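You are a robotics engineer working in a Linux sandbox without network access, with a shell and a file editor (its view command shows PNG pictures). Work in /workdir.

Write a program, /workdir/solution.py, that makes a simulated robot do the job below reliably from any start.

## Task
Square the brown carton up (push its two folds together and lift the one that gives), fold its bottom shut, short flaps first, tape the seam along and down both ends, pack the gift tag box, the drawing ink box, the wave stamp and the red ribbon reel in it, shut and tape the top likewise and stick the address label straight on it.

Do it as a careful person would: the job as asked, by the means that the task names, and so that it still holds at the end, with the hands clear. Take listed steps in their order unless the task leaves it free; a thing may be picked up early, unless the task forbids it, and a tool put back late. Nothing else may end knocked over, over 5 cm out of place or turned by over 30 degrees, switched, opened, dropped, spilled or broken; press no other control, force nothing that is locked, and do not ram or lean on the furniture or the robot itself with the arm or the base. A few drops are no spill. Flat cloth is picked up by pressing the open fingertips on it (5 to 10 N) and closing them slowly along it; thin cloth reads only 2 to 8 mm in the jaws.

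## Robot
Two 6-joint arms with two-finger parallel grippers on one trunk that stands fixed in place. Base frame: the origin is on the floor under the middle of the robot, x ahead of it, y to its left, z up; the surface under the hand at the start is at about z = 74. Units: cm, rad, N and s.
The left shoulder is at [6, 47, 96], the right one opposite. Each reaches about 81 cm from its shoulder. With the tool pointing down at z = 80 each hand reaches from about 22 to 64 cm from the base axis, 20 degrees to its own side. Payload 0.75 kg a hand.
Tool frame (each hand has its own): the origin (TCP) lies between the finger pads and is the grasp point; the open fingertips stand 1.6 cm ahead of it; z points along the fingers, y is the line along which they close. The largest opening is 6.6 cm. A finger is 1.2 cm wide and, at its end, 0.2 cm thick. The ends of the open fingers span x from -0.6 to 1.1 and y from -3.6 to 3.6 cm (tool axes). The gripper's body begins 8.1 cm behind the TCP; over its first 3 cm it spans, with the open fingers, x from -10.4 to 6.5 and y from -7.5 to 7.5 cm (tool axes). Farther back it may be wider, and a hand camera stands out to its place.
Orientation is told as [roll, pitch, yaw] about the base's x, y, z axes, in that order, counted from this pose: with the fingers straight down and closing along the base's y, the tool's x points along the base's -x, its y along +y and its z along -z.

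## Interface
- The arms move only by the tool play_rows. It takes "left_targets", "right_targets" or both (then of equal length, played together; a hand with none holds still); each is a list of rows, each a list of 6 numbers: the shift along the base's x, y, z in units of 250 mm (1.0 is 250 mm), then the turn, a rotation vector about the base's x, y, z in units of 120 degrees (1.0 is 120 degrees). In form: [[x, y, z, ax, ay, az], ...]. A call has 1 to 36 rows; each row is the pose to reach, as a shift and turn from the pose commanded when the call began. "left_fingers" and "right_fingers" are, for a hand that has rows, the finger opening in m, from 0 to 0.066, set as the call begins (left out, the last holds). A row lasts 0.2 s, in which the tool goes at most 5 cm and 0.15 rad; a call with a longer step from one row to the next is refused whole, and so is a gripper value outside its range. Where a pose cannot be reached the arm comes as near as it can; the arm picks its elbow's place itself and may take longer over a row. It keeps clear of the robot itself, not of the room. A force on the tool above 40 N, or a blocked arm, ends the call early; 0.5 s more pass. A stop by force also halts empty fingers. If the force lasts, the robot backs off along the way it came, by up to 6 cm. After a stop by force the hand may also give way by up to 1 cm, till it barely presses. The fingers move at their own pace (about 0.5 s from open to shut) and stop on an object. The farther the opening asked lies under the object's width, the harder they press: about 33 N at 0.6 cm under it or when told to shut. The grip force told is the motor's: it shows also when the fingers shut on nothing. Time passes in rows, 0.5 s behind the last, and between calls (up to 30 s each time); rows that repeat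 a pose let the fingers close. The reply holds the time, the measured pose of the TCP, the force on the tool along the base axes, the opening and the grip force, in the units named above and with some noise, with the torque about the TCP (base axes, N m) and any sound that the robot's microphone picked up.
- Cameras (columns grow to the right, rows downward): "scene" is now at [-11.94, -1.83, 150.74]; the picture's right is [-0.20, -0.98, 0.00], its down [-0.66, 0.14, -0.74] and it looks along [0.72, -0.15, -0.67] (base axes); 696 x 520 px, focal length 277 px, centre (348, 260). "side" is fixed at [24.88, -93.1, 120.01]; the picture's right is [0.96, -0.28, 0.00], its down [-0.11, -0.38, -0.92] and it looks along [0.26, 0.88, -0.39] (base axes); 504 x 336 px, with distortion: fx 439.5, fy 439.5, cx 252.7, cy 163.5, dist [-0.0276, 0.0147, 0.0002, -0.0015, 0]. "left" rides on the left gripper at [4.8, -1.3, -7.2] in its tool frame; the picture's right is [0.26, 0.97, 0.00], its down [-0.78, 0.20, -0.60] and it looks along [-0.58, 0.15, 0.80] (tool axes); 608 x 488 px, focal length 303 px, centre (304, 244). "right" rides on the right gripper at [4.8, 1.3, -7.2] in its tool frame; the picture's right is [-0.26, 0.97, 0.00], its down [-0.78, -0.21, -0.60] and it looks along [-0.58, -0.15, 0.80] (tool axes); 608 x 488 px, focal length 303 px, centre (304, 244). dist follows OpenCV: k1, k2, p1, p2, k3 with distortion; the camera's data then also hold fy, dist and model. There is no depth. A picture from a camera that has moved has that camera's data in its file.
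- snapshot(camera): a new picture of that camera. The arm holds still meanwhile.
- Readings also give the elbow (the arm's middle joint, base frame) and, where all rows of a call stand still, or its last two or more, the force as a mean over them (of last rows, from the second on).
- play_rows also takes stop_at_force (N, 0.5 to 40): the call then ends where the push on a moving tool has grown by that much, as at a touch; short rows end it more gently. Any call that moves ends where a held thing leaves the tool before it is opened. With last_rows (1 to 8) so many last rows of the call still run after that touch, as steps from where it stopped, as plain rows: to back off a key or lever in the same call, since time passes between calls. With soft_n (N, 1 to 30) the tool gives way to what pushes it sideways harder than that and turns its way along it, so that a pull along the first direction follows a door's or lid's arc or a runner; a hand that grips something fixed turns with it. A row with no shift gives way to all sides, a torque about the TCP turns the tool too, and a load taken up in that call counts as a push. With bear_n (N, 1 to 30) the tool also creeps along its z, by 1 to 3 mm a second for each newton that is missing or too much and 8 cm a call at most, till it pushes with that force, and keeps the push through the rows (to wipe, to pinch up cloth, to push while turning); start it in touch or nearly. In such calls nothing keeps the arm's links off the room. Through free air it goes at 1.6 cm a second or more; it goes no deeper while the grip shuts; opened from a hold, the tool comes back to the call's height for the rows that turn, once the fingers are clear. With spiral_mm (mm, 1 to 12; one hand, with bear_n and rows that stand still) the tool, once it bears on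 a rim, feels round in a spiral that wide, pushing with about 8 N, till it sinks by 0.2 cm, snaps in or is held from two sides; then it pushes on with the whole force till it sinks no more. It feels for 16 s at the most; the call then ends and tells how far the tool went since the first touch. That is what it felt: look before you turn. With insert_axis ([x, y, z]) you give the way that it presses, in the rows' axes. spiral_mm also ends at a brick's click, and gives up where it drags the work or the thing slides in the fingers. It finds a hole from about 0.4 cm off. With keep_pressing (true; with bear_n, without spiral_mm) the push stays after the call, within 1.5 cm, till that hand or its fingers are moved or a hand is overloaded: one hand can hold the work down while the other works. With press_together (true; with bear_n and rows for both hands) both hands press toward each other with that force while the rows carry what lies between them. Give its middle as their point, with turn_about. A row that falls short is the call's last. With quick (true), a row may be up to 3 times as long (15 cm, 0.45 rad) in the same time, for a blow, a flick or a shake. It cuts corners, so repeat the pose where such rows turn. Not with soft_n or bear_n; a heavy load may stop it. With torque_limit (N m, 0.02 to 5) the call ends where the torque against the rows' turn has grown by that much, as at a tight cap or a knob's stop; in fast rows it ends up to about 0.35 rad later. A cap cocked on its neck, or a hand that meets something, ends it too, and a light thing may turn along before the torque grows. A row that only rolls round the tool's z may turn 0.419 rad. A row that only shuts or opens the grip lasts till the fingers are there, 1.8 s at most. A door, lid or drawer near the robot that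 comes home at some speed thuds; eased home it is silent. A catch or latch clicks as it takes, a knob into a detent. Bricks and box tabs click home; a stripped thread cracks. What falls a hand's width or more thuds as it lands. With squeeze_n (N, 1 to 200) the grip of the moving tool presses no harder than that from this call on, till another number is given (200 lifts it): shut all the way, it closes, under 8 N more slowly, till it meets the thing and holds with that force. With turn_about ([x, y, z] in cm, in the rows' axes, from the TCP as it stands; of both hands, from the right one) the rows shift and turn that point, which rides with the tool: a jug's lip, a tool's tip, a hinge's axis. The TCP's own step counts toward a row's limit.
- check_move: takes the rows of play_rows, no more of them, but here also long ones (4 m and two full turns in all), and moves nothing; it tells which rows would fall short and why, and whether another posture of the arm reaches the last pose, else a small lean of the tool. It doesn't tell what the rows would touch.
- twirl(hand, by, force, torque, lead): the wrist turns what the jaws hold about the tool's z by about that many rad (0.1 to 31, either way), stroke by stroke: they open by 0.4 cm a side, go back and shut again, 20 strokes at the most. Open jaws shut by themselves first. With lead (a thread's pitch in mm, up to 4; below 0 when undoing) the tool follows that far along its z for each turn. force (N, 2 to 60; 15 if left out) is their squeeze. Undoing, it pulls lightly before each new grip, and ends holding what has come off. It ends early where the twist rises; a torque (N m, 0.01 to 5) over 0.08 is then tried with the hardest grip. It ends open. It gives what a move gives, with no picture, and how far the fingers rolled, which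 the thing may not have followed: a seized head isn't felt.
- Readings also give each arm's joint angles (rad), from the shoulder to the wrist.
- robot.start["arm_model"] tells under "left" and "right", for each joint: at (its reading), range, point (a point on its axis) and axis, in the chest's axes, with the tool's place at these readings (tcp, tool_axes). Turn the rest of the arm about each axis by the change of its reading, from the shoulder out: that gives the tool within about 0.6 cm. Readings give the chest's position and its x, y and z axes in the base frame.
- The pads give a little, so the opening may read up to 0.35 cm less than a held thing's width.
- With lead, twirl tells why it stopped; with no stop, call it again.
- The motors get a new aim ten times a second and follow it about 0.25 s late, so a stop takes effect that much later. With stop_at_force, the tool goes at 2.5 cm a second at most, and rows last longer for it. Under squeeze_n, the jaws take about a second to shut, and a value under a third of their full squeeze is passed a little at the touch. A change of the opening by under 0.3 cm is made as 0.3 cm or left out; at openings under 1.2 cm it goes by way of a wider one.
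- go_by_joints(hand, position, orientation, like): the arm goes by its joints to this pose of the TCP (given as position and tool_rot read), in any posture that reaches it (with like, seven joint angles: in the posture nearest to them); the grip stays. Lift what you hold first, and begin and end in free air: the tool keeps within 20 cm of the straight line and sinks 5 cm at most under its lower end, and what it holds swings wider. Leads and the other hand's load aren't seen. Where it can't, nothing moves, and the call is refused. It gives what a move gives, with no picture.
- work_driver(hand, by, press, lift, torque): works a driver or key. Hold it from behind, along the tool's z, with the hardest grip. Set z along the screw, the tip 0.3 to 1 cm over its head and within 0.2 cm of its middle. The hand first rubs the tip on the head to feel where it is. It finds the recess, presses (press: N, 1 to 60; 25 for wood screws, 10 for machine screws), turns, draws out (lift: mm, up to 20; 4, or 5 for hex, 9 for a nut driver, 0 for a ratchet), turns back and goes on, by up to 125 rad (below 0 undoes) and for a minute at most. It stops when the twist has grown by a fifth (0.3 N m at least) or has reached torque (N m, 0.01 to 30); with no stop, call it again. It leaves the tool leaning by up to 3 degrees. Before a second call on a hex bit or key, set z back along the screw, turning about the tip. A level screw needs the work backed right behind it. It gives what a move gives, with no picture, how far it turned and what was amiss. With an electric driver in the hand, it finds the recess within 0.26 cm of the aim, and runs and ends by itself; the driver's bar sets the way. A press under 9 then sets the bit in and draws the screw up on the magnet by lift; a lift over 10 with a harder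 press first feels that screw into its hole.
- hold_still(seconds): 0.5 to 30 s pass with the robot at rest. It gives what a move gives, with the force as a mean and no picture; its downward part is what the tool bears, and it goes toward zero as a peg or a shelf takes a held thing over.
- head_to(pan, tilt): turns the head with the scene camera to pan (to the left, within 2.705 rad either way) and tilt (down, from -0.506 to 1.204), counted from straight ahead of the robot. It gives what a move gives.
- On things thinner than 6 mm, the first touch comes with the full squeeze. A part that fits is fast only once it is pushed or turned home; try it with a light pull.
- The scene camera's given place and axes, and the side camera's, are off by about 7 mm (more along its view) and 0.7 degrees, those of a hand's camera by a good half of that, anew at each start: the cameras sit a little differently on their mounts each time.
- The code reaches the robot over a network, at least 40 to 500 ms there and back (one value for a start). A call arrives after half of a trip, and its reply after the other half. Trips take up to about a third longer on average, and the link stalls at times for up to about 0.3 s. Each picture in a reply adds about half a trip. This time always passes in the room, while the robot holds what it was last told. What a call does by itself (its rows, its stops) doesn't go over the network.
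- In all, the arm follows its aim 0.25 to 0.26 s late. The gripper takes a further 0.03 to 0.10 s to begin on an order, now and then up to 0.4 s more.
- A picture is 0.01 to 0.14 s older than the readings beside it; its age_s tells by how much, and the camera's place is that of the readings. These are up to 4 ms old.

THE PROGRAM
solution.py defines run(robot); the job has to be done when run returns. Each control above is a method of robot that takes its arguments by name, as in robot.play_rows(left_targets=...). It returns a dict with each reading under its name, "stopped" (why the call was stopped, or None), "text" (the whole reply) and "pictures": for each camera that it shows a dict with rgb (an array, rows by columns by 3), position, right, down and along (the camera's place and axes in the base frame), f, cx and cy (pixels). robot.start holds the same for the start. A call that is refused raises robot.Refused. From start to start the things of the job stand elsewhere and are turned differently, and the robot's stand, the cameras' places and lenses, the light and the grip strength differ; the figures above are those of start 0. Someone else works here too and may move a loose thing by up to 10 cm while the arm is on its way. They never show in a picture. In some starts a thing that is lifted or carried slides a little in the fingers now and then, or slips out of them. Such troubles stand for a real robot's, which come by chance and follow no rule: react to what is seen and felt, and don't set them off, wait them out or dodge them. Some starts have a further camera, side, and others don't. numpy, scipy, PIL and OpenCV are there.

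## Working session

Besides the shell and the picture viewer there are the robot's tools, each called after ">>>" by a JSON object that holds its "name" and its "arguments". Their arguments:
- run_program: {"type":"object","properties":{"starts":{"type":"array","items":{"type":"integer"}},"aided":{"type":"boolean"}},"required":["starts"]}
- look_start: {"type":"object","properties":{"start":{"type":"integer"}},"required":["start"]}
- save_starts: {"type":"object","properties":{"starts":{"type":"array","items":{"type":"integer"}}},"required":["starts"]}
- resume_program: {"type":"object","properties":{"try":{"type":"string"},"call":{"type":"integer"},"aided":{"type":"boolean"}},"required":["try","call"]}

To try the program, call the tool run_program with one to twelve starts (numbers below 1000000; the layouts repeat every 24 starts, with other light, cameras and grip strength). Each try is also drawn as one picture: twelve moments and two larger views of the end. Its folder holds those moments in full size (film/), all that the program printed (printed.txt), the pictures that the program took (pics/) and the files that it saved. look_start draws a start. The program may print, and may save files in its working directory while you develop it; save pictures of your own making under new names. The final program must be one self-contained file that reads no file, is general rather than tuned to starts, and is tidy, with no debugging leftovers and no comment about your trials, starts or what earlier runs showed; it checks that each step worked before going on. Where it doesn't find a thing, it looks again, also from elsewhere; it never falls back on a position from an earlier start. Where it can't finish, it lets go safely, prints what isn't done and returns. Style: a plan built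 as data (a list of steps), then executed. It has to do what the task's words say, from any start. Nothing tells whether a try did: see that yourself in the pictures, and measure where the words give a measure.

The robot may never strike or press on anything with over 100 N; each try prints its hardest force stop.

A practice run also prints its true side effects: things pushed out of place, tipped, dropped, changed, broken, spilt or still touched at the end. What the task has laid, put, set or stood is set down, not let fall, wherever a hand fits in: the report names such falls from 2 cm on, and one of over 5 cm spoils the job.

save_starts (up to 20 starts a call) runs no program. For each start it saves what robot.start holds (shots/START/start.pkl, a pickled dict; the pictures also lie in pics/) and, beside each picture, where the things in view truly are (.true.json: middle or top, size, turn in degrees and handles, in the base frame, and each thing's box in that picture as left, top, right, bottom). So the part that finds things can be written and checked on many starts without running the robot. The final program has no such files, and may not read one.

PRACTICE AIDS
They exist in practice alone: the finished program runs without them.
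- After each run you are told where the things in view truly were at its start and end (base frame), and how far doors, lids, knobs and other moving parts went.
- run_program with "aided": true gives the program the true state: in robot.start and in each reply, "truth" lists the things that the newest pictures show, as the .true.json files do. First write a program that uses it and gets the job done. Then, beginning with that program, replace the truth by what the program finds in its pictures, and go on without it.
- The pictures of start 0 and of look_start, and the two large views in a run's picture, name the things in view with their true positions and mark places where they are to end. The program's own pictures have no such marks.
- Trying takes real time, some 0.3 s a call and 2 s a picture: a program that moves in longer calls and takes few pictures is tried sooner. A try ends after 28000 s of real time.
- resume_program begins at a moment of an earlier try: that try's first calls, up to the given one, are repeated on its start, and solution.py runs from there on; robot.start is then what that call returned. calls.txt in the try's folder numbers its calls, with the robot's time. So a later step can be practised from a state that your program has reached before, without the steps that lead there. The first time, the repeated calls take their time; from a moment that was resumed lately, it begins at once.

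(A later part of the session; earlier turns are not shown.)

```bash
cd /workdir; cat src/z_plan.py src/e_job.py src/b_arms.py
```

```text
# ---------------------------------------------------------------- the plan

ATTEMPTS = 4
PLAN = [
    ('find the things and calibrate the arms', calibrate),
    ('move the tape gun aside', park_gun),
    ('move the near goods aside', move_aside, ('right',)),
    ('lay the flat carton out', lay_out_carton),
    ('move the other goods aside', move_aside, HANDS),
    ('square the carton up', square_carton),
    ('stand it on its top flaps', stand_up),
    ('fold the short bottom flaps', fold_short_flaps),
    ('fold the long bottom flaps', fold_long_flaps),
    ('tape the bottom', tape_seam),
    ('lay the tape gun aside', park_gun),
    ('check the bottom tape', check_tape, park_gun),
    ('slide the carton between the hands', slide_box, -15, -3),
    ('turn it over', turn_over),
    ('spread its long flaps', spread_flaps),
    ('pack the gift tag box', pack, 'gift tag box', 4.7, 2.8, 25, 2),
    ('pack the drawing ink box', pack, 'drawing ink box', 0, -3.7, 0, 0),
    ('pack the wave stamp', pack, 'wave stamp', -4, 2.8, -22, 0),
    ('pack the red ribbon reel', pack, 'red ribbon reel', 0, 3.2, 0, 0),
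    ('turn its ends to the hands', turn_round),
    ('fold the short top flaps', fold_short_flaps),
    ('fold the long top flaps', fold_long_flaps),
    ('tape the top', tape_seam),
    ('put the tape gun back', return_gun),
    ('check the top tape', check_tape, return_gun),
    ('slide the carton away from the label feeder', drag_box, -16, -29),
    ('take the address label', take_label),
    ('lay the label on the top', lay_label),
    ('press the label down', press_label),
    ('check the label with the hands clear', check_label),
]


def note_loss(job, hand):
    """What a hand held has slipped out: it is to be looked for."""
    arm = job.arms[hand]
    if job.held[hand]:
        job.held[hand][0].place = None
    else:
        job.gun = vec(*(arm.pose[0] - gun_axes(job) @ job.gun_hold[0])[:2], heading_of(gun_axes(job)[:, 0]))
    arm.load = job.held[hand] = None


def recover(job):
    """Let go of the carton, bring both hands into free air and set down the goods that they hold."""
    job.stay(HANDS, 4, push=dict.fromkeys(HANDS, NONE))
    for hand, arm in job.arms.items():
        arm.bearing = NONE
        if arm.load is not None and arm.width < 1.2:
            note_loss(job, hand)
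        if arm.load is None and arm.width > 0.1 and arm.squeeze > 4:
            job.grip(hand, arm.width + 1.5)
        if arm.load is None and arm.goal[0][2] < job.floor:
            job.shift(hand, UP * 2 - arm.goal[1][:, 2] * 2, speed=6)
    job.lift(HANDS, job.floor + 2)
    job.take_stock()
    for hand in HANDS:
        if job.held[hand]:
            set_down(job, hand)


def leave_off(job):
    if job.right.load is not None:
        return_gun(job)
    job.park()


def attempt(job, what, act, *arguments):
    try:
        act(job, *arguments)
        return True
    except Exception as trouble:
        print(f'Trouble in "{what}": {trouble}')
        return False


def execute(job, plan):
    for number, step in enumerate(plan):
        for _ in range(ATTEMPTS):
            if attempt(job, *step):
                break
            any(attempt(job, 'recover', recover) for _ in range(ATTEMPTS))
        else:
            attempt(job, 'leave off', leave_off)
            print('Not done:', '; '.join(what for what, *_ in plan[number:]))
            return
    print('All steps are done.')


def run(robot):
    execute(Job(robot), PLAN)


# ---------------------------------------------------------------- looking

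HEAD = dict(pan=-0.3, tilt=0.9)
PARK = {'left': (vec(31, 27, 103), aim(-30, 15)), 'right': (vec(34, -52, 103), aim(0, 15))}
LOW_FLOOR = 83.0


def remounted(view, mount):
    """A camera's (eye, axes), shifted and turned on its mount."""
    return view[0] + view[1] @ mount[:3], view[1] @ exp_rot(np.radians(mount[3:]))


def carried(view, first, last):
    """A camera's (eye, axes) after the hand that bears it has gone from one pose to another."""
    turn = last[1] @ first[1].T
    return last[0] + turn @ (view[0] - first[0]), turn @ view[1]


class Job(Motion):
    """The robot with all that it has found out so far."""

    def __init__(self, robot):
        super().__init__(robot)
        self.table_colours = {}
        self.mounts = dict.fromkeys(('scene', *HANDS), np.zeros(6))
        self.goods, self.held = [replace(goods) for goods in GOODS], dict.fromkeys(HANDS)
        self.edge = self.label = self.gun = self.gun_home = self.gun_grip = self.gun_hold = self.tube = self.box = None
        self.floor = LOW_FLOOR

    def look(self, camera='scene'):
        picture = Picture(self.robot.snapshot(camera=camera)['pictures'][camera], self.table_colours.get(camera))
        self.table_colours[camera] = picture.table
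        picture.eye, picture.axes = remounted((picture.eye, picture.axes), self.mounts[camera])
        if camera in HANDS:
            arm = self.arms[camera]
            picture.eye, picture.axes = carried((picture.eye + arm.offset, picture.axes), arm.as_read(arm.joints), arm.pose)
            finger = np.vstack([cuboid((-0.7, 1.2), (-0.4, 0.6), (2.0,)), cuboid((-2.5, 2.6), (-1.2, 4.5), (-5,))]) + vec(0, arm.width / 2, 0)
            picture.hidden_only_by([arm.pose[0] + (finger * (1, side, 1)) @ arm.pose[1].T for side in (1, -1)])
        if self.edge:
            picture.crop(self.edge)
        return picture

    def park(self, *hands):
        hands = [hand for hand in hands or HANDS if gap(self.arms[hand].goal, PARK[hand])[0] > 1.5]
        if hands:
            self.travel({hand: PARK[hand] for hand in hands}, self.floor)


def front_edge(picture):
    """The x at which the table top begins."""
    xs, ys = np.meshgrid(np.arange(20, 46, 0.25), np.arange(-60, 15, 1.0), indexing='ij')
    top = sample(picture.paint('table'), picture.project(np.dstack([xs, ys, np.full_like(xs, TABLE)]))) > 0.5
    begins = np.array([top[i:i + 8].all(0) & ~top[i - 1] for i in range(4, len(top) - 8)])
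    votes = np.convolve(begins.sum(1), np.ones(5), 'same')
    if votes.max() < 8:
        raise Trouble("the table's edge is not to be seen")
    return float(xs[4 + votes.argmax(), 0])


def fit_goods(picture, goods, guess, reach):
    turning = goods.period > 15
    fit = locate(picture, goods.shape, guess, reach, range(0, goods.period, 15), (2, 2, 15 * turning, 0))
    return refine(picture, goods.shape, fit.values, (1, 1, 8 * turning, 0.4), slack=0.7) if picture.eye[2] < 115 else fit


def find_goods(picture, goods, guess, reach):
    fit = fit_goods(picture, goods, guess, reach)
    return fit.values if fit.good else None


def find_gun(picture, guess, reach):
    fit = locate(picture, gun_shape, np.append(guess, GUN_MIDDLE), reach, range(-45, 46, 5), (2, 2, 6, 0))
    if picture.eye[2] < 115:
        fit = refine(picture, gun_shape, fit.values, (1, 1, 4, 0.5), slack=0.8)
    return fit.values[:3] if fit.good else None


def find_label(picture, guess, reach):
    fit = locate(picture, label_shape, guess, reach, range(-45, 46, 5), (2, 2, 8, 0), on_dark=True)
    return fit.values if fit.good and fit.edges > 0.7 else None


def find_flat_carton(picture):
    fit = locate(picture, tube_shape, vec(48, -14, 0, 2, TABLE), 18, range(-50, 51, 5), (2, 2, 6, 0, 0))
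    return fit.values if fit.good else None


def views(job):
    """Pictures of the table from one place after the other."""
    job.park()
    yield job.look()
    for hand, x, y in (('left', 42, 10), ('right', 44, -50), ('right', 52, -20), ('left', 50, 20), ('right', 42, -78)):
        heading = heading_of(vec(x, y, 0) - job.arms[hand].shoulder)
        job.travel({hand: (vec(x, y, 102), aim(heading, 10))}, job.floor, {hand: WIDEST})
        yield job.look(hand)
        yield job.look()
        job.park()


def survey(job):
    job.edge = job.tube = job.gun = job.label = None
    for goods in job.goods:
        goods.place = None
    for picture in views(job):
        if job.edge is None:
            job.edge = front_edge(picture)
            picture.crop(job.edge)
        if job.tube is None:
            job.tube = find_flat_carton(picture)
        if job.gun is None:
            job.gun = find_gun(picture, vec(44, -52, 5), 16)
        if job.label is None:
            job.label = find_label(picture, vec(61, 9, 0, LABEL_HEIGHT), 12)
        for goods in job.goods:
            if goods.place is None:
                goods.place = find_goods(picture, goods, vec(48, 0, 0, TABLE), 28)
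        if all(found is not None for found in (job.tube, job.gun, job.label, *(goods.place for goods in job.goods))):
            return
    raise Trouble('not all things are to be seen')


# ---------------------------------------------------------------- calibration

# The joints read off in patterns that nearly cancel at the fingertips, and a little each by itself.
MISREADINGS = np.radians([(-1.1, 0, 0, 3.5, 0, 0), (0, 0.4, -0.6, 0, 1.7, 0), (0, 0, 0, 0, 0, 2.2), *np.eye(6)[:3] * 0.35])
# Where the hands look from: x, y, z, heading, tilt.
LOOKOUTS = {'left': [(38, 8, 99, -35, 0), (38, -3, 95, -60, 20), (46, 6, 94, -90, 32), (30, -2, 95, -20, 20)],
            'right': [(38, -28, 99, 45, -5), (32, -24, 96, 0, 15), (46, -42, 95, 90, 25), (44, -12, 95, 55, 10)]}
# The unknowns: the three cameras' mounts, the two arms' misreadings, then the shift and turn of each thing.
MOUNT, MISREAD, THINGS = {'scene': slice(0, 6), 'left': slice(6, 12), 'right': slice(12, 18)}, {'left': slice(18, 24), 'right': slice(24, 30)}, 30


def sight(picture, camera, parts_of, arm=None):
    """A picture, and parts as it shows them if the unknowns have given values.  arm: the one that has carried the camera there."""
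    joints, pose = (arm.joints, arm.pose) if arm else (None, None)
    ahead = [((part - picture.eye) @ picture.axes[:, 2]).min() > 3 for _, part in parts_of(np.zeros(60))]

    def shape(unknowns):
        eye, axes = remounted((picture.eye, picture.axes), unknowns[MOUNT[camera]])
        if arm:
            eye, axes = carried((eye, axes), pose, arm.chain(joints + unknowns[MISREAD[camera]] @ MISREADINGS)[0])
        return [(names, picture.eye + (part - eye) @ axes @ picture.axes.T) for names, part in itertools.compress(parts_of(unknowns), ahead)]
    return picture, shape


def calibrate(job):
    """Find the things, and from how all cameras see them, how the joints misread and how the cameras sit."""
    job.robot.head_to(**HEAD)
    job.take_stock()
    survey(job)
    things = [(tube_shape, job.tube), (label_shape, job.label)] + [(goods.shape, goods.place) for goods in job.goods]

    def table_top(unknowns):
        return [part for (shape, place), by in zip(things, unknowns[THINGS:].reshape(-1, 3)) for part in shape(np.append(place[:3] + by, place[3:]))]

    job.park()
    sights = [sight(job.look(), 'scene', table_top)]
    for hand, arm in job.arms.items():
        for x, y, z, heading, tilt in LOOKOUTS[hand]:
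            job.travel({hand: (vec(x, y, z), aim(heading, tilt))}, LOW_FLOOR + 5, {hand: WIDEST})
            job.stay([hand], 1)
            picture = job.look(hand)
            sights.append(sight(picture, hand, table_top, arm))
        fingers = fingertip_parts(arm.pose, arm.width)
        sights.append(sight(picture, hand, lambda _, parts=fingers: parts))
        job.park()
    spread = np.r_[0.5, 0.5, 1, 0.5, 0.5, 0.5, np.tile((0.3, 0.3, 0.5, 0.3, 0.3, 0.3), 2), np.ones(12), np.tile((3, 3, 5), len(things))]
    unknowns, shares = adjust(sights, 0 * spread, spread, (8, 6, 5, 4, 3, 2, 1.2, 0.7, 0.4, 0.2))
    for camera in job.mounts:
        job.mounts[camera] = job.mounts[camera] + unknowns[MOUNT[camera]]
    for hand, arm in job.arms.items():
        change = unknowns[MISREAD[hand]] @ MISREADINGS
        arm.misread, arm.joints = arm.misread + change, arm.joints + change
        arm.pose = arm.chain(arm.joints)[0]
    job.take_stock()
    log('calib', *[np.degrees(arm.misread) for arm in job.arms.values()], [round(edges * 100) for edges, _ in shares])
    if np.median([edges for edges, _ in shares]) < 0.6:
        raise Trouble('the pictures do not agree')
    survey(job)


# ---------------------------------------------------------------- the arms

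HANDS = ('left', 'right')
OTHER = {'left': 'right', 'right': 'left'}
UPPER_ARM, FOREARM, WRIST, ELBOW_BEND = 30.594, 30.0, 20.0, 0.1974
LOW_STOPS = vec(-3.054, -1.815, 0.62, -3.054, -1.832, -3.054)
HIGH_STOPS = vec(3.054, 1.2217, 3.106, 3.054, 2.199, 3.054)
TRAILING = vec(1.5, 10, 7, 3, 3, 4) / 1000
STIFFNESS = vec(86, 270, 225, 35, 75, 20) * 100
WIDEST = 6.6
HAND_HULL = np.vstack([cuboid((0,), (-3.6, 3.6), (TIP,)), cuboid((-2.2, 2.2), (-8, 8), (-6.5, -9.5)),
                       cuboid((6.5,), (-3, 3), (-7, -9)), cuboid((-10.4,), (-2.5, 2.5), (-10, -13.5)),
                       cuboid((-3, 3), (-3, 3), (-WRIST,))])


class Slipped(Trouble):
    """What the fingers held has left them."""


class Arm:
    """One arm's kinematics, its latest readings and what it has been told.

    A pose is (TCP, tool axes).  misread: what has to be added to the joints' readings; offset: how far the hand has been
    seen off besides; load: the corners of what is held; bearing: where pushes act; the last two in the tool's axes.
    """

    def __init__(self, name):
        self.name, self.sense = name, -1.0 if name == 'left' else 1.0
        self.shoulder = vec(6, -47 * self.sense, 96)
        self.pose = self.goal = self.sent = self.joints = self.aimed = self.force = self.width = self.squeeze = None
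        self.trim = self.push = self.offset = self.bearing = NONE
        self.lag = self.misread = np.zeros(6)
        self.load = None

    def read(self, reply):
        self.joints = np.delete(vec(*reply[f'{self.name}_joint angles']), 2) + self.misread
        self.pose = self.chain(self.joints)[0]
        self.force = vec(*reply[f'{self.name}_contact_force'])
        self.width, self.squeeze = reply[f'{self.name}_gripper_width'], reply[f'{self.name}_grasp_force']

    def room(self, joints):
        """The least distance from the joints' stops."""
        return float(np.minimum(joints - self.misread - LOW_STOPS, HIGH_STOPS - joints + self.misread).min())

    def as_read(self, joints):
        """The pose that the robot takes these true joint angles for."""
        return self.chain(joints - self.misread)[0]

    def rest(self):
        """Take the measured pose for the commanded one."""
        self.goal, self.sent, self.aimed = self.pose, self.as_read(self.joints), self.joints
        self.trim = self.push = NONE

    def seen_off(self, by):
        """The hand has been seen so far from where it was thought to be; this holds till it travels elsewhere."""
        self.offset, self.shoulder = self.offset + by, self.shoulder + by
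        self.pose, self.goal, self.sent = (shifted(pose, by) for pose in (self.pose, self.goal, self.sent))

    def chain(self, joints):
        """The pose, the elbow, the wrist and the axes of the six joints."""
< truncated lines 341-348 >
...ray(pins)

    def postures(self, pose):
        """Both sets of joint angles that give a pose, whatever the joints' stops."""
        x, y, z = pose[0] - pose[1][:, 2] * WRIST - self.shoulder
        span = math.sqrt(x * x + y * y + z * z)
        if not 5 < span < UPPER_ARM + FOREARM - 0.01:
            return []
        waist, slope = math.atan2(y, x), math.atan2(math.hypot(x, y), z)
        upper = slope - math.acos((UPPER_ARM ** 2 + span ** 2 - FOREARM ** 2) / (2 * UPPER_ARM * span)) - ELBOW_BEND
        fore = slope + math.acos((FOREARM ** 2 + span ** 2 - UPPER_ARM ** 2) / (2 * FOREARM * span))
        m = (rot_z(waist) @ rot_y(fore)).T @ pose[1]
        bend = math.acos(min(1.0, max(-1.0, m[2, 2])))
        return [vec(self.sense * waist, upper, fore - upper, self.sense * math.atan2(k * m[1, 2], k * m[0, 2]),
                    k * bend, self.sense * math.atan2(k * m[2, 1], -k * m[2, 0])) for k in (1, -1)]

    def nearest(self, pose, joints):
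        return min(self.postures(pose), key=lambda q: abs(q - joints)[3:5].sum(), default=None)

    def room_along(self, joints, path):
        """The least distance from the joints' stops and from a straight wrist along a path; below 0 if it is not possible."""
        room, last = self.room(joints), path[0]
        for pose in path[1:]:
            distance, angle = gap(last, pose)
            for part in between(last, pose, math.ceil(max(distance / 4, angle / 0.15, 1))):
                following = self.nearest(part, joints)
                if following is None or abs(following - joints).max() > 0.9:
                    return -1.0
                joints, room = following, min(room, self.room(following), abs(following[4]) - 0.1)
            last = pose
        return room

    def posture_for(self, path):
        """The room along a path and the joint angles to begin it with."""
        options = [(self.room_along(q, path), q) for q in self.postures(path[0])]
        return max(options, key=lambda o: min(o[0], 0.25) + 0.1 * (o[1][4] > 0) * (o[0] > 0.05), default=(-1.0, None))

    def commands(self, path, push):
        """What to command so that the soft joints follow a path and press with a force: (pose, joints' state) a row."""
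        lag, last, rows = self.lag, self.aimed, []
        for i, pose in enumerate(path):
            joints = self.nearest(shifted(pose, self.trim), last)
            if joints is None or self.room(joints) < min(-0.1, self.room(last) - 1e-6) or abs(joints - last).max() > 0.7:
                raise Trouble(f'the {self.name} arm cannot follow its path at {np.round(pose[0])}')
            lag, last = np.clip(lag + (joints - last) / 0.012, -1, 1), joints
            (tcp, axes), elbow, wrist, pins = self.chain(joints)
            levers = np.cross(pins, tcp - np.array([self.shoulder, self.shoulder, elbow, wrist, wrist, wrist]))
            yielding = (levers + np.cross(pins, axes @ self.bearing)) / STIFFNESS[:, None]
            upper, fore, hand = np.diff([self.shoulder, elbow, wrist, tcp], axis=0) @ np.cross(pins[1], UP) / (30, 30, 20)
            sag = vec(0, 12 * upper + 11 * fore + 3 * hand, 6 * fore + 3 * hand, -0.55 * levers[3, 2], -0.25 * levers[4, 2], 0) / 1000
            force = self.push + (push - self.push) * min(1, (i + 1) / min(len(path), 4))
            told = np.clip(joints + TRAILING * lag - sag + yielding @ force, LOW_STOPS + self.misread - 0.01, HIGH_STOPS + self.misread + 0.01)
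            rows.append((self.as_read(told), (lag, joints)))
        return rows

    def lowest(self, pose=None):
        """The height of the lowest point of hand and load."""
        tcp, axes = pose or self.pose
        return tcp[2] + (np.vstack([HAND_HULL, HAND_HULL if self.load is None else self.load]) @ axes[2]).min()

    def raised(self, pose, floor):
        """The pose lifted till hand and load clear a height, and drawn in if the arm is too short for that."""
        tcp = pose[0] + UP * max(0.0, floor - self.lowest(pose))
        out = tcp - pose[1][:, 2] * WRIST - self.shoulder
        if tcp[2] > pose[0][2] and norm(out) > 58:
            tcp = tcp - unit(at_height(out, 0)) * (norm(out[:2]) - math.sqrt(58 ** 2 - out[2] ** 2))
        return tcp, pose[1]

    def sweep(self, first, last, floor):
        """A path that is straight in the joints but keeps above a height."""
        for count in range(2, 120):
            path = [self.chain(first + (last - first) * i / count)[0] for i in range(count + 1)]
            steps = np.array([gap(a, b) for a, b in zip(path, path[1:])]).max(0)
            if steps[0] < 4.4 and steps[1] < 0.135 and abs(last - first).max() / count < 0.2:
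                break
        return [self.raised(pose, floor) for pose in path[1:]]


class Motion:
    """Moves the two arms along paths."""

    def __init__(self, robot):
        self.robot = robot
        self.left, self.right = Arm('left'), Arm('right')
        self.arms = {'left': self.left, 'right': self.right}
        self.heard = []
        self.read(robot.start)
        for arm in self.arms.values():
            arm.rest()

    def read(self, reply):
        for arm in self.arms.values():
            arm.read(reply)
        self.heard += str(reply.get('heard') or '').replace(',', ' ').split()

    def play(self, paths, fingers=None, push=None, **options):
        """Play one path for each named hand, a pose a row."""
        count = max(map(len, paths.values()))
        paths = {hand: path + path[-1:] * (count - len(path)) for hand, path in paths.items()}
        push = {hand: (push or {}).get(hand, self.arms[hand].push) for hand in paths}
        options.update({f'{hand}_fingers': min(width, WIDEST) / 100 for hand, width in (fingers or {}).items()})
        for _ in range(8):
            paths = self._play_till_stop(paths, push, options)
            if not paths:
                return
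        raise Trouble('the arm stops again and again')

    def _play_till_stop(self, paths, push, options):
        """Returns what is left of the paths after a harmless stop."""
        arms = [self.arms[hand] for hand in paths]
        rows, last = [], [arm.sent for arm in arms]
        for i, row in enumerate(zip(*(arm.commands(paths[arm.name], push[arm.name]) for arm in arms))):
            steps = np.array([gap(a, b[0]) for a, b in zip(last, row)]).max(0)
            parts = math.ceil(max(steps[0] / 4.9, steps[1] / 0.147, 1))
            rows += [(i, poses, [state for _, state in row]) for poses in zip(*(between(a, b[0], parts) for a, b in zip(last, row)))]
            last = rows[-1][1]
        for first in range(0, len(rows), 36):
            chunk = rows[first:first + 36]
            targets = {f'{arm.name}_targets': [[*((poses[k][0] - arm.sent[0]) / 25).tolist(),
                                                *(log_rot(poses[k][1] @ arm.sent[1].T) * 1.5 / math.pi).tolist()]
                                               for _, poses, _ in chunk] for k, arm in enumerate(arms)}
            reply = self.robot.play_rows(**targets, **options)
            self.read(reply)
            short = [key for key in reply if 'out of reach' in key]
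            if reply['stopped'] or short:
                for arm in arms:
                    arm.rest()
                why = reply['stopped'] or short[0]
                if 'left the tool' not in why:
                    raise Trouble(why)
                if any(arm.load is not None and (len(arms) == 1 or f'{arm.name} hand' in why) for arm in arms):
                    raise Slipped(why)
                row = int((re.findall(r'row (\d+)', why) or [1])[0])
                return {hand: path[chunk[min(row, len(chunk)) - 1][0]:] for hand, path in paths.items()}
            for arm, pose, state in zip(arms, *chunk[-1][1:]):
                arm.goal, arm.sent, arm.push = paths[arm.name][chunk[-1][0]], pose, push[arm.name]
                arm.lag, arm.aimed = state
        return None

    def move(self, ways, speed=15.0, spin=0.6, hold=0, **options):
        """Go straight through a pose or a list of poses with each named hand, both in step."""
        ways = {hand: way if isinstance(way, list) else [way] for hand, way in ways.items()}
        paths = {hand: [self.arms[hand].goal] for hand in ways}
        for k in range(max(map(len, ways.values()))):
            ends = {hand: way[min(k, len(way) - 1)] for hand, way in ways.items()}
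            distance, angle = np.array([gap(paths[hand][-1], ends[hand]) for hand in ways]).max(0)
            count = math.ceil(max(distance / speed * 5, angle / spin * 5, 1) - 1e-6)
            for hand in ways:
                paths[hand] += between(paths[hand][-1], ends[hand], count)
        self.play({hand: path[1:] + path[-1:] * hold for hand, path in paths.items()}, **options)

    def shift(self, hand, by, **options):
        self.move({hand: shifted(self.arms[hand].goal, by)}, **options)

    def stay(self, hands, rows=3, **options):
        self.play({hand: [self.arms[hand].goal] * rows for hand in hands}, **options)

    def grip(self, hand, width, rows=4, **options):
        self.stay([hand], rows, fingers={hand: width}, **options)

    def settle(self, *hands, within=0.25, free=(1, 1, 1)):
        """Trim the command till the hands read where they are meant to be, along the base axes in which they are free."""
        for _ in range(3):
            off = [arm for arm in map(self.arms.get, hands) if norm((arm.goal[0] - arm.pose[0]) * free) > within]
            if not off:
                return
            for arm in off:
                arm.trim = arm.trim + 0.8 * np.clip(arm.goal[0] - arm.pose[0], -1.5, 1.5) * free
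            self.stay([arm.name for arm in off], 2)

    def descend(self, hand, pose):
        """Go down to a pose step by step; False, and up again, if something is in the way."""
        arm = self.arms[hand]
        first = arm.goal
        for count, stage in enumerate(between(first, pose, math.ceil(gap(first, pose)[0]))):
            step, before = arm.goal[0][2] - stage[0][2], arm.pose[0][2]
            self.move({hand: stage}, speed=6)
            behind = arm.pose[0][2] - stage[0][2]
            if count == 0:
                arm.trim = arm.trim - UP * np.clip(behind - 0.15, 0, 0.6)
            elif before - arm.pose[0][2] < 0.4 * step and behind > 0.85:
                self.move({hand: first})
                return False
        return True

    def lower(self, hand, pose):
        """Go down to a pose in small steps, but no farther than the hand follows."""
        arm = self.arms[hand]
        for stage in between(arm.goal, pose, math.ceil(gap(arm.goal, pose)[0] / 0.6)):
            before = arm.pose[0][2]
            self.move({hand: stage}, speed=3, hold=1)
            if before - arm.pose[0][2] < 0.2 and arm.pose[0][2] - stage[0][2] > 0.4:
                return False
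        return True

    def feel(self, poses):
        """Lower each hand from above its pose in small steps till it sinks no more; returns how far above the pose it is then."""
        depth = dict.fromkeys(poses, -0.9)
        self.move({hand: shifted(pose, UP * 0.9) for hand, pose in poses.items()}, speed=4, hold=1)
        sinking = list(poses)
        while sinking:
            before = {hand: self.arms[hand].pose[0][2] for hand in sinking}
            for hand in sinking:
                depth[hand] += 0.45
            self.move({hand: shifted(poses[hand], -UP * depth[hand]) for hand in sinking}, speed=2.5, hold=1)
            sinking = [hand for hand in sinking if before[hand] - self.arms[hand].pose[0][2] > 0.15
                       or self.arms[hand].pose[0][2] - self.arms[hand].goal[0][2] < 0.1]
            if max(depth.values()) > 2.6:
                raise Trouble('nothing is felt under the fingers')
        log('felt', *[f'{h} {depth[h]:.1f} {self.arms[h].pose[0][2] - poses[h][0][2]:.2f}' for h in poses])
        return {hand: self.arms[hand].pose[0][2] - pose[0][2] for hand, pose in poses.items()}

    def press(self, poses, force):
        """Feel for what lies under each hand at its pose and press on it."""
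        heights = self.feel(poses)
        for hand, height in heights.items():
            self.arms[hand].seen_off(-UP * height)
        self.move(poses, speed=3, hold=1, push=dict.fromkeys(poses, -UP * force))
        return heights

    def by_joints(self, arm, pose, like):
        joints = arm.nearest(pose, like)
        if joints is None:
            raise Trouble(f'the {arm.name} hand cannot reach {np.round(pose[0])}')
        sent = arm.as_read(joints)
        reply = self.robot.go_by_joints(hand=arm.name, position=(sent[0] - arm.offset).tolist(), orientation=roll_pitch_yaw(sent[1] @ TOOL_DOWN),
                                        like=np.insert(joints - arm.misread, 2, 0).tolist())
        self.read(reply)
        arm.rest()
        if reply['stopped']:
            raise Trouble(reply['stopped'])
        arm.goal, arm.sent, arm.aimed = pose, sent, arm.nearest(pose, arm.joints)

    def take_stock(self):
        """Make sure of what both arms are told, by a small move to a stated pose."""
        for arm in self.arms.values():
            self.by_joints(arm, arm.raised(arm.pose, arm.lowest() + 1), arm.joints)

    def lift(self, hands, floor, push=None):
        """Ease off and rise till these hands clear a height."""
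        arms = [self.arms[hand] for hand in hands]
        ups = {arm.name: arm.raised(arm.goal, floor) for arm in arms}
        push = {hand: (push or {}).get(hand, NONE) for hand in hands}
        if any(gap(ups[arm.name], arm.goal)[0] > 0.2 or norm(arm.push - push[arm.name]) > 0 for arm in arms):
            self.move(ups, speed=18, push=push)

    def travel(self, ways, floor, fingers=None, speed=15.0, push=None):
        """Up, across above a height and down to the first pose of each way, in a posture that can go on along that way."""
        ways = {hand: way if isinstance(way, list) else [way] for hand, way in ways.items()}
        self.lift(list(ways), floor, push)
        paths = {}
        for hand, way in ways.items():
            arm = self.arms[hand]
            arm.seen_off(-arm.offset)
            arm.trim, above = NONE, arm.raised(way[0], floor)
            room, joints = arm.posture_for([above] + way)
            if room < -0.05:
                raise Trouble(f'the {hand} hand cannot reach {np.round(way[0][0])}')
            present = arm.nearest(arm.goal, arm.joints)
            if present[4] * joints[4] < 0 or min(abs(present[4]), abs(joints[4])) < 0.12:
                self.lift([hand], floor + 7, push)
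                above = arm.raised(above, floor + 7)
                self.by_joints(arm, above, joints)
                paths[hand] = [above]
            else:
                paths[hand] = arm.sweep(present, joints, floor)
        self.play(paths, fingers, push)
        if any(gap(self.arms[hand].goal, way[0])[0] > 0.05 for hand, way in ways.items()):
            self.move({hand: way[0] for hand, way in ways.items()}, speed)
```

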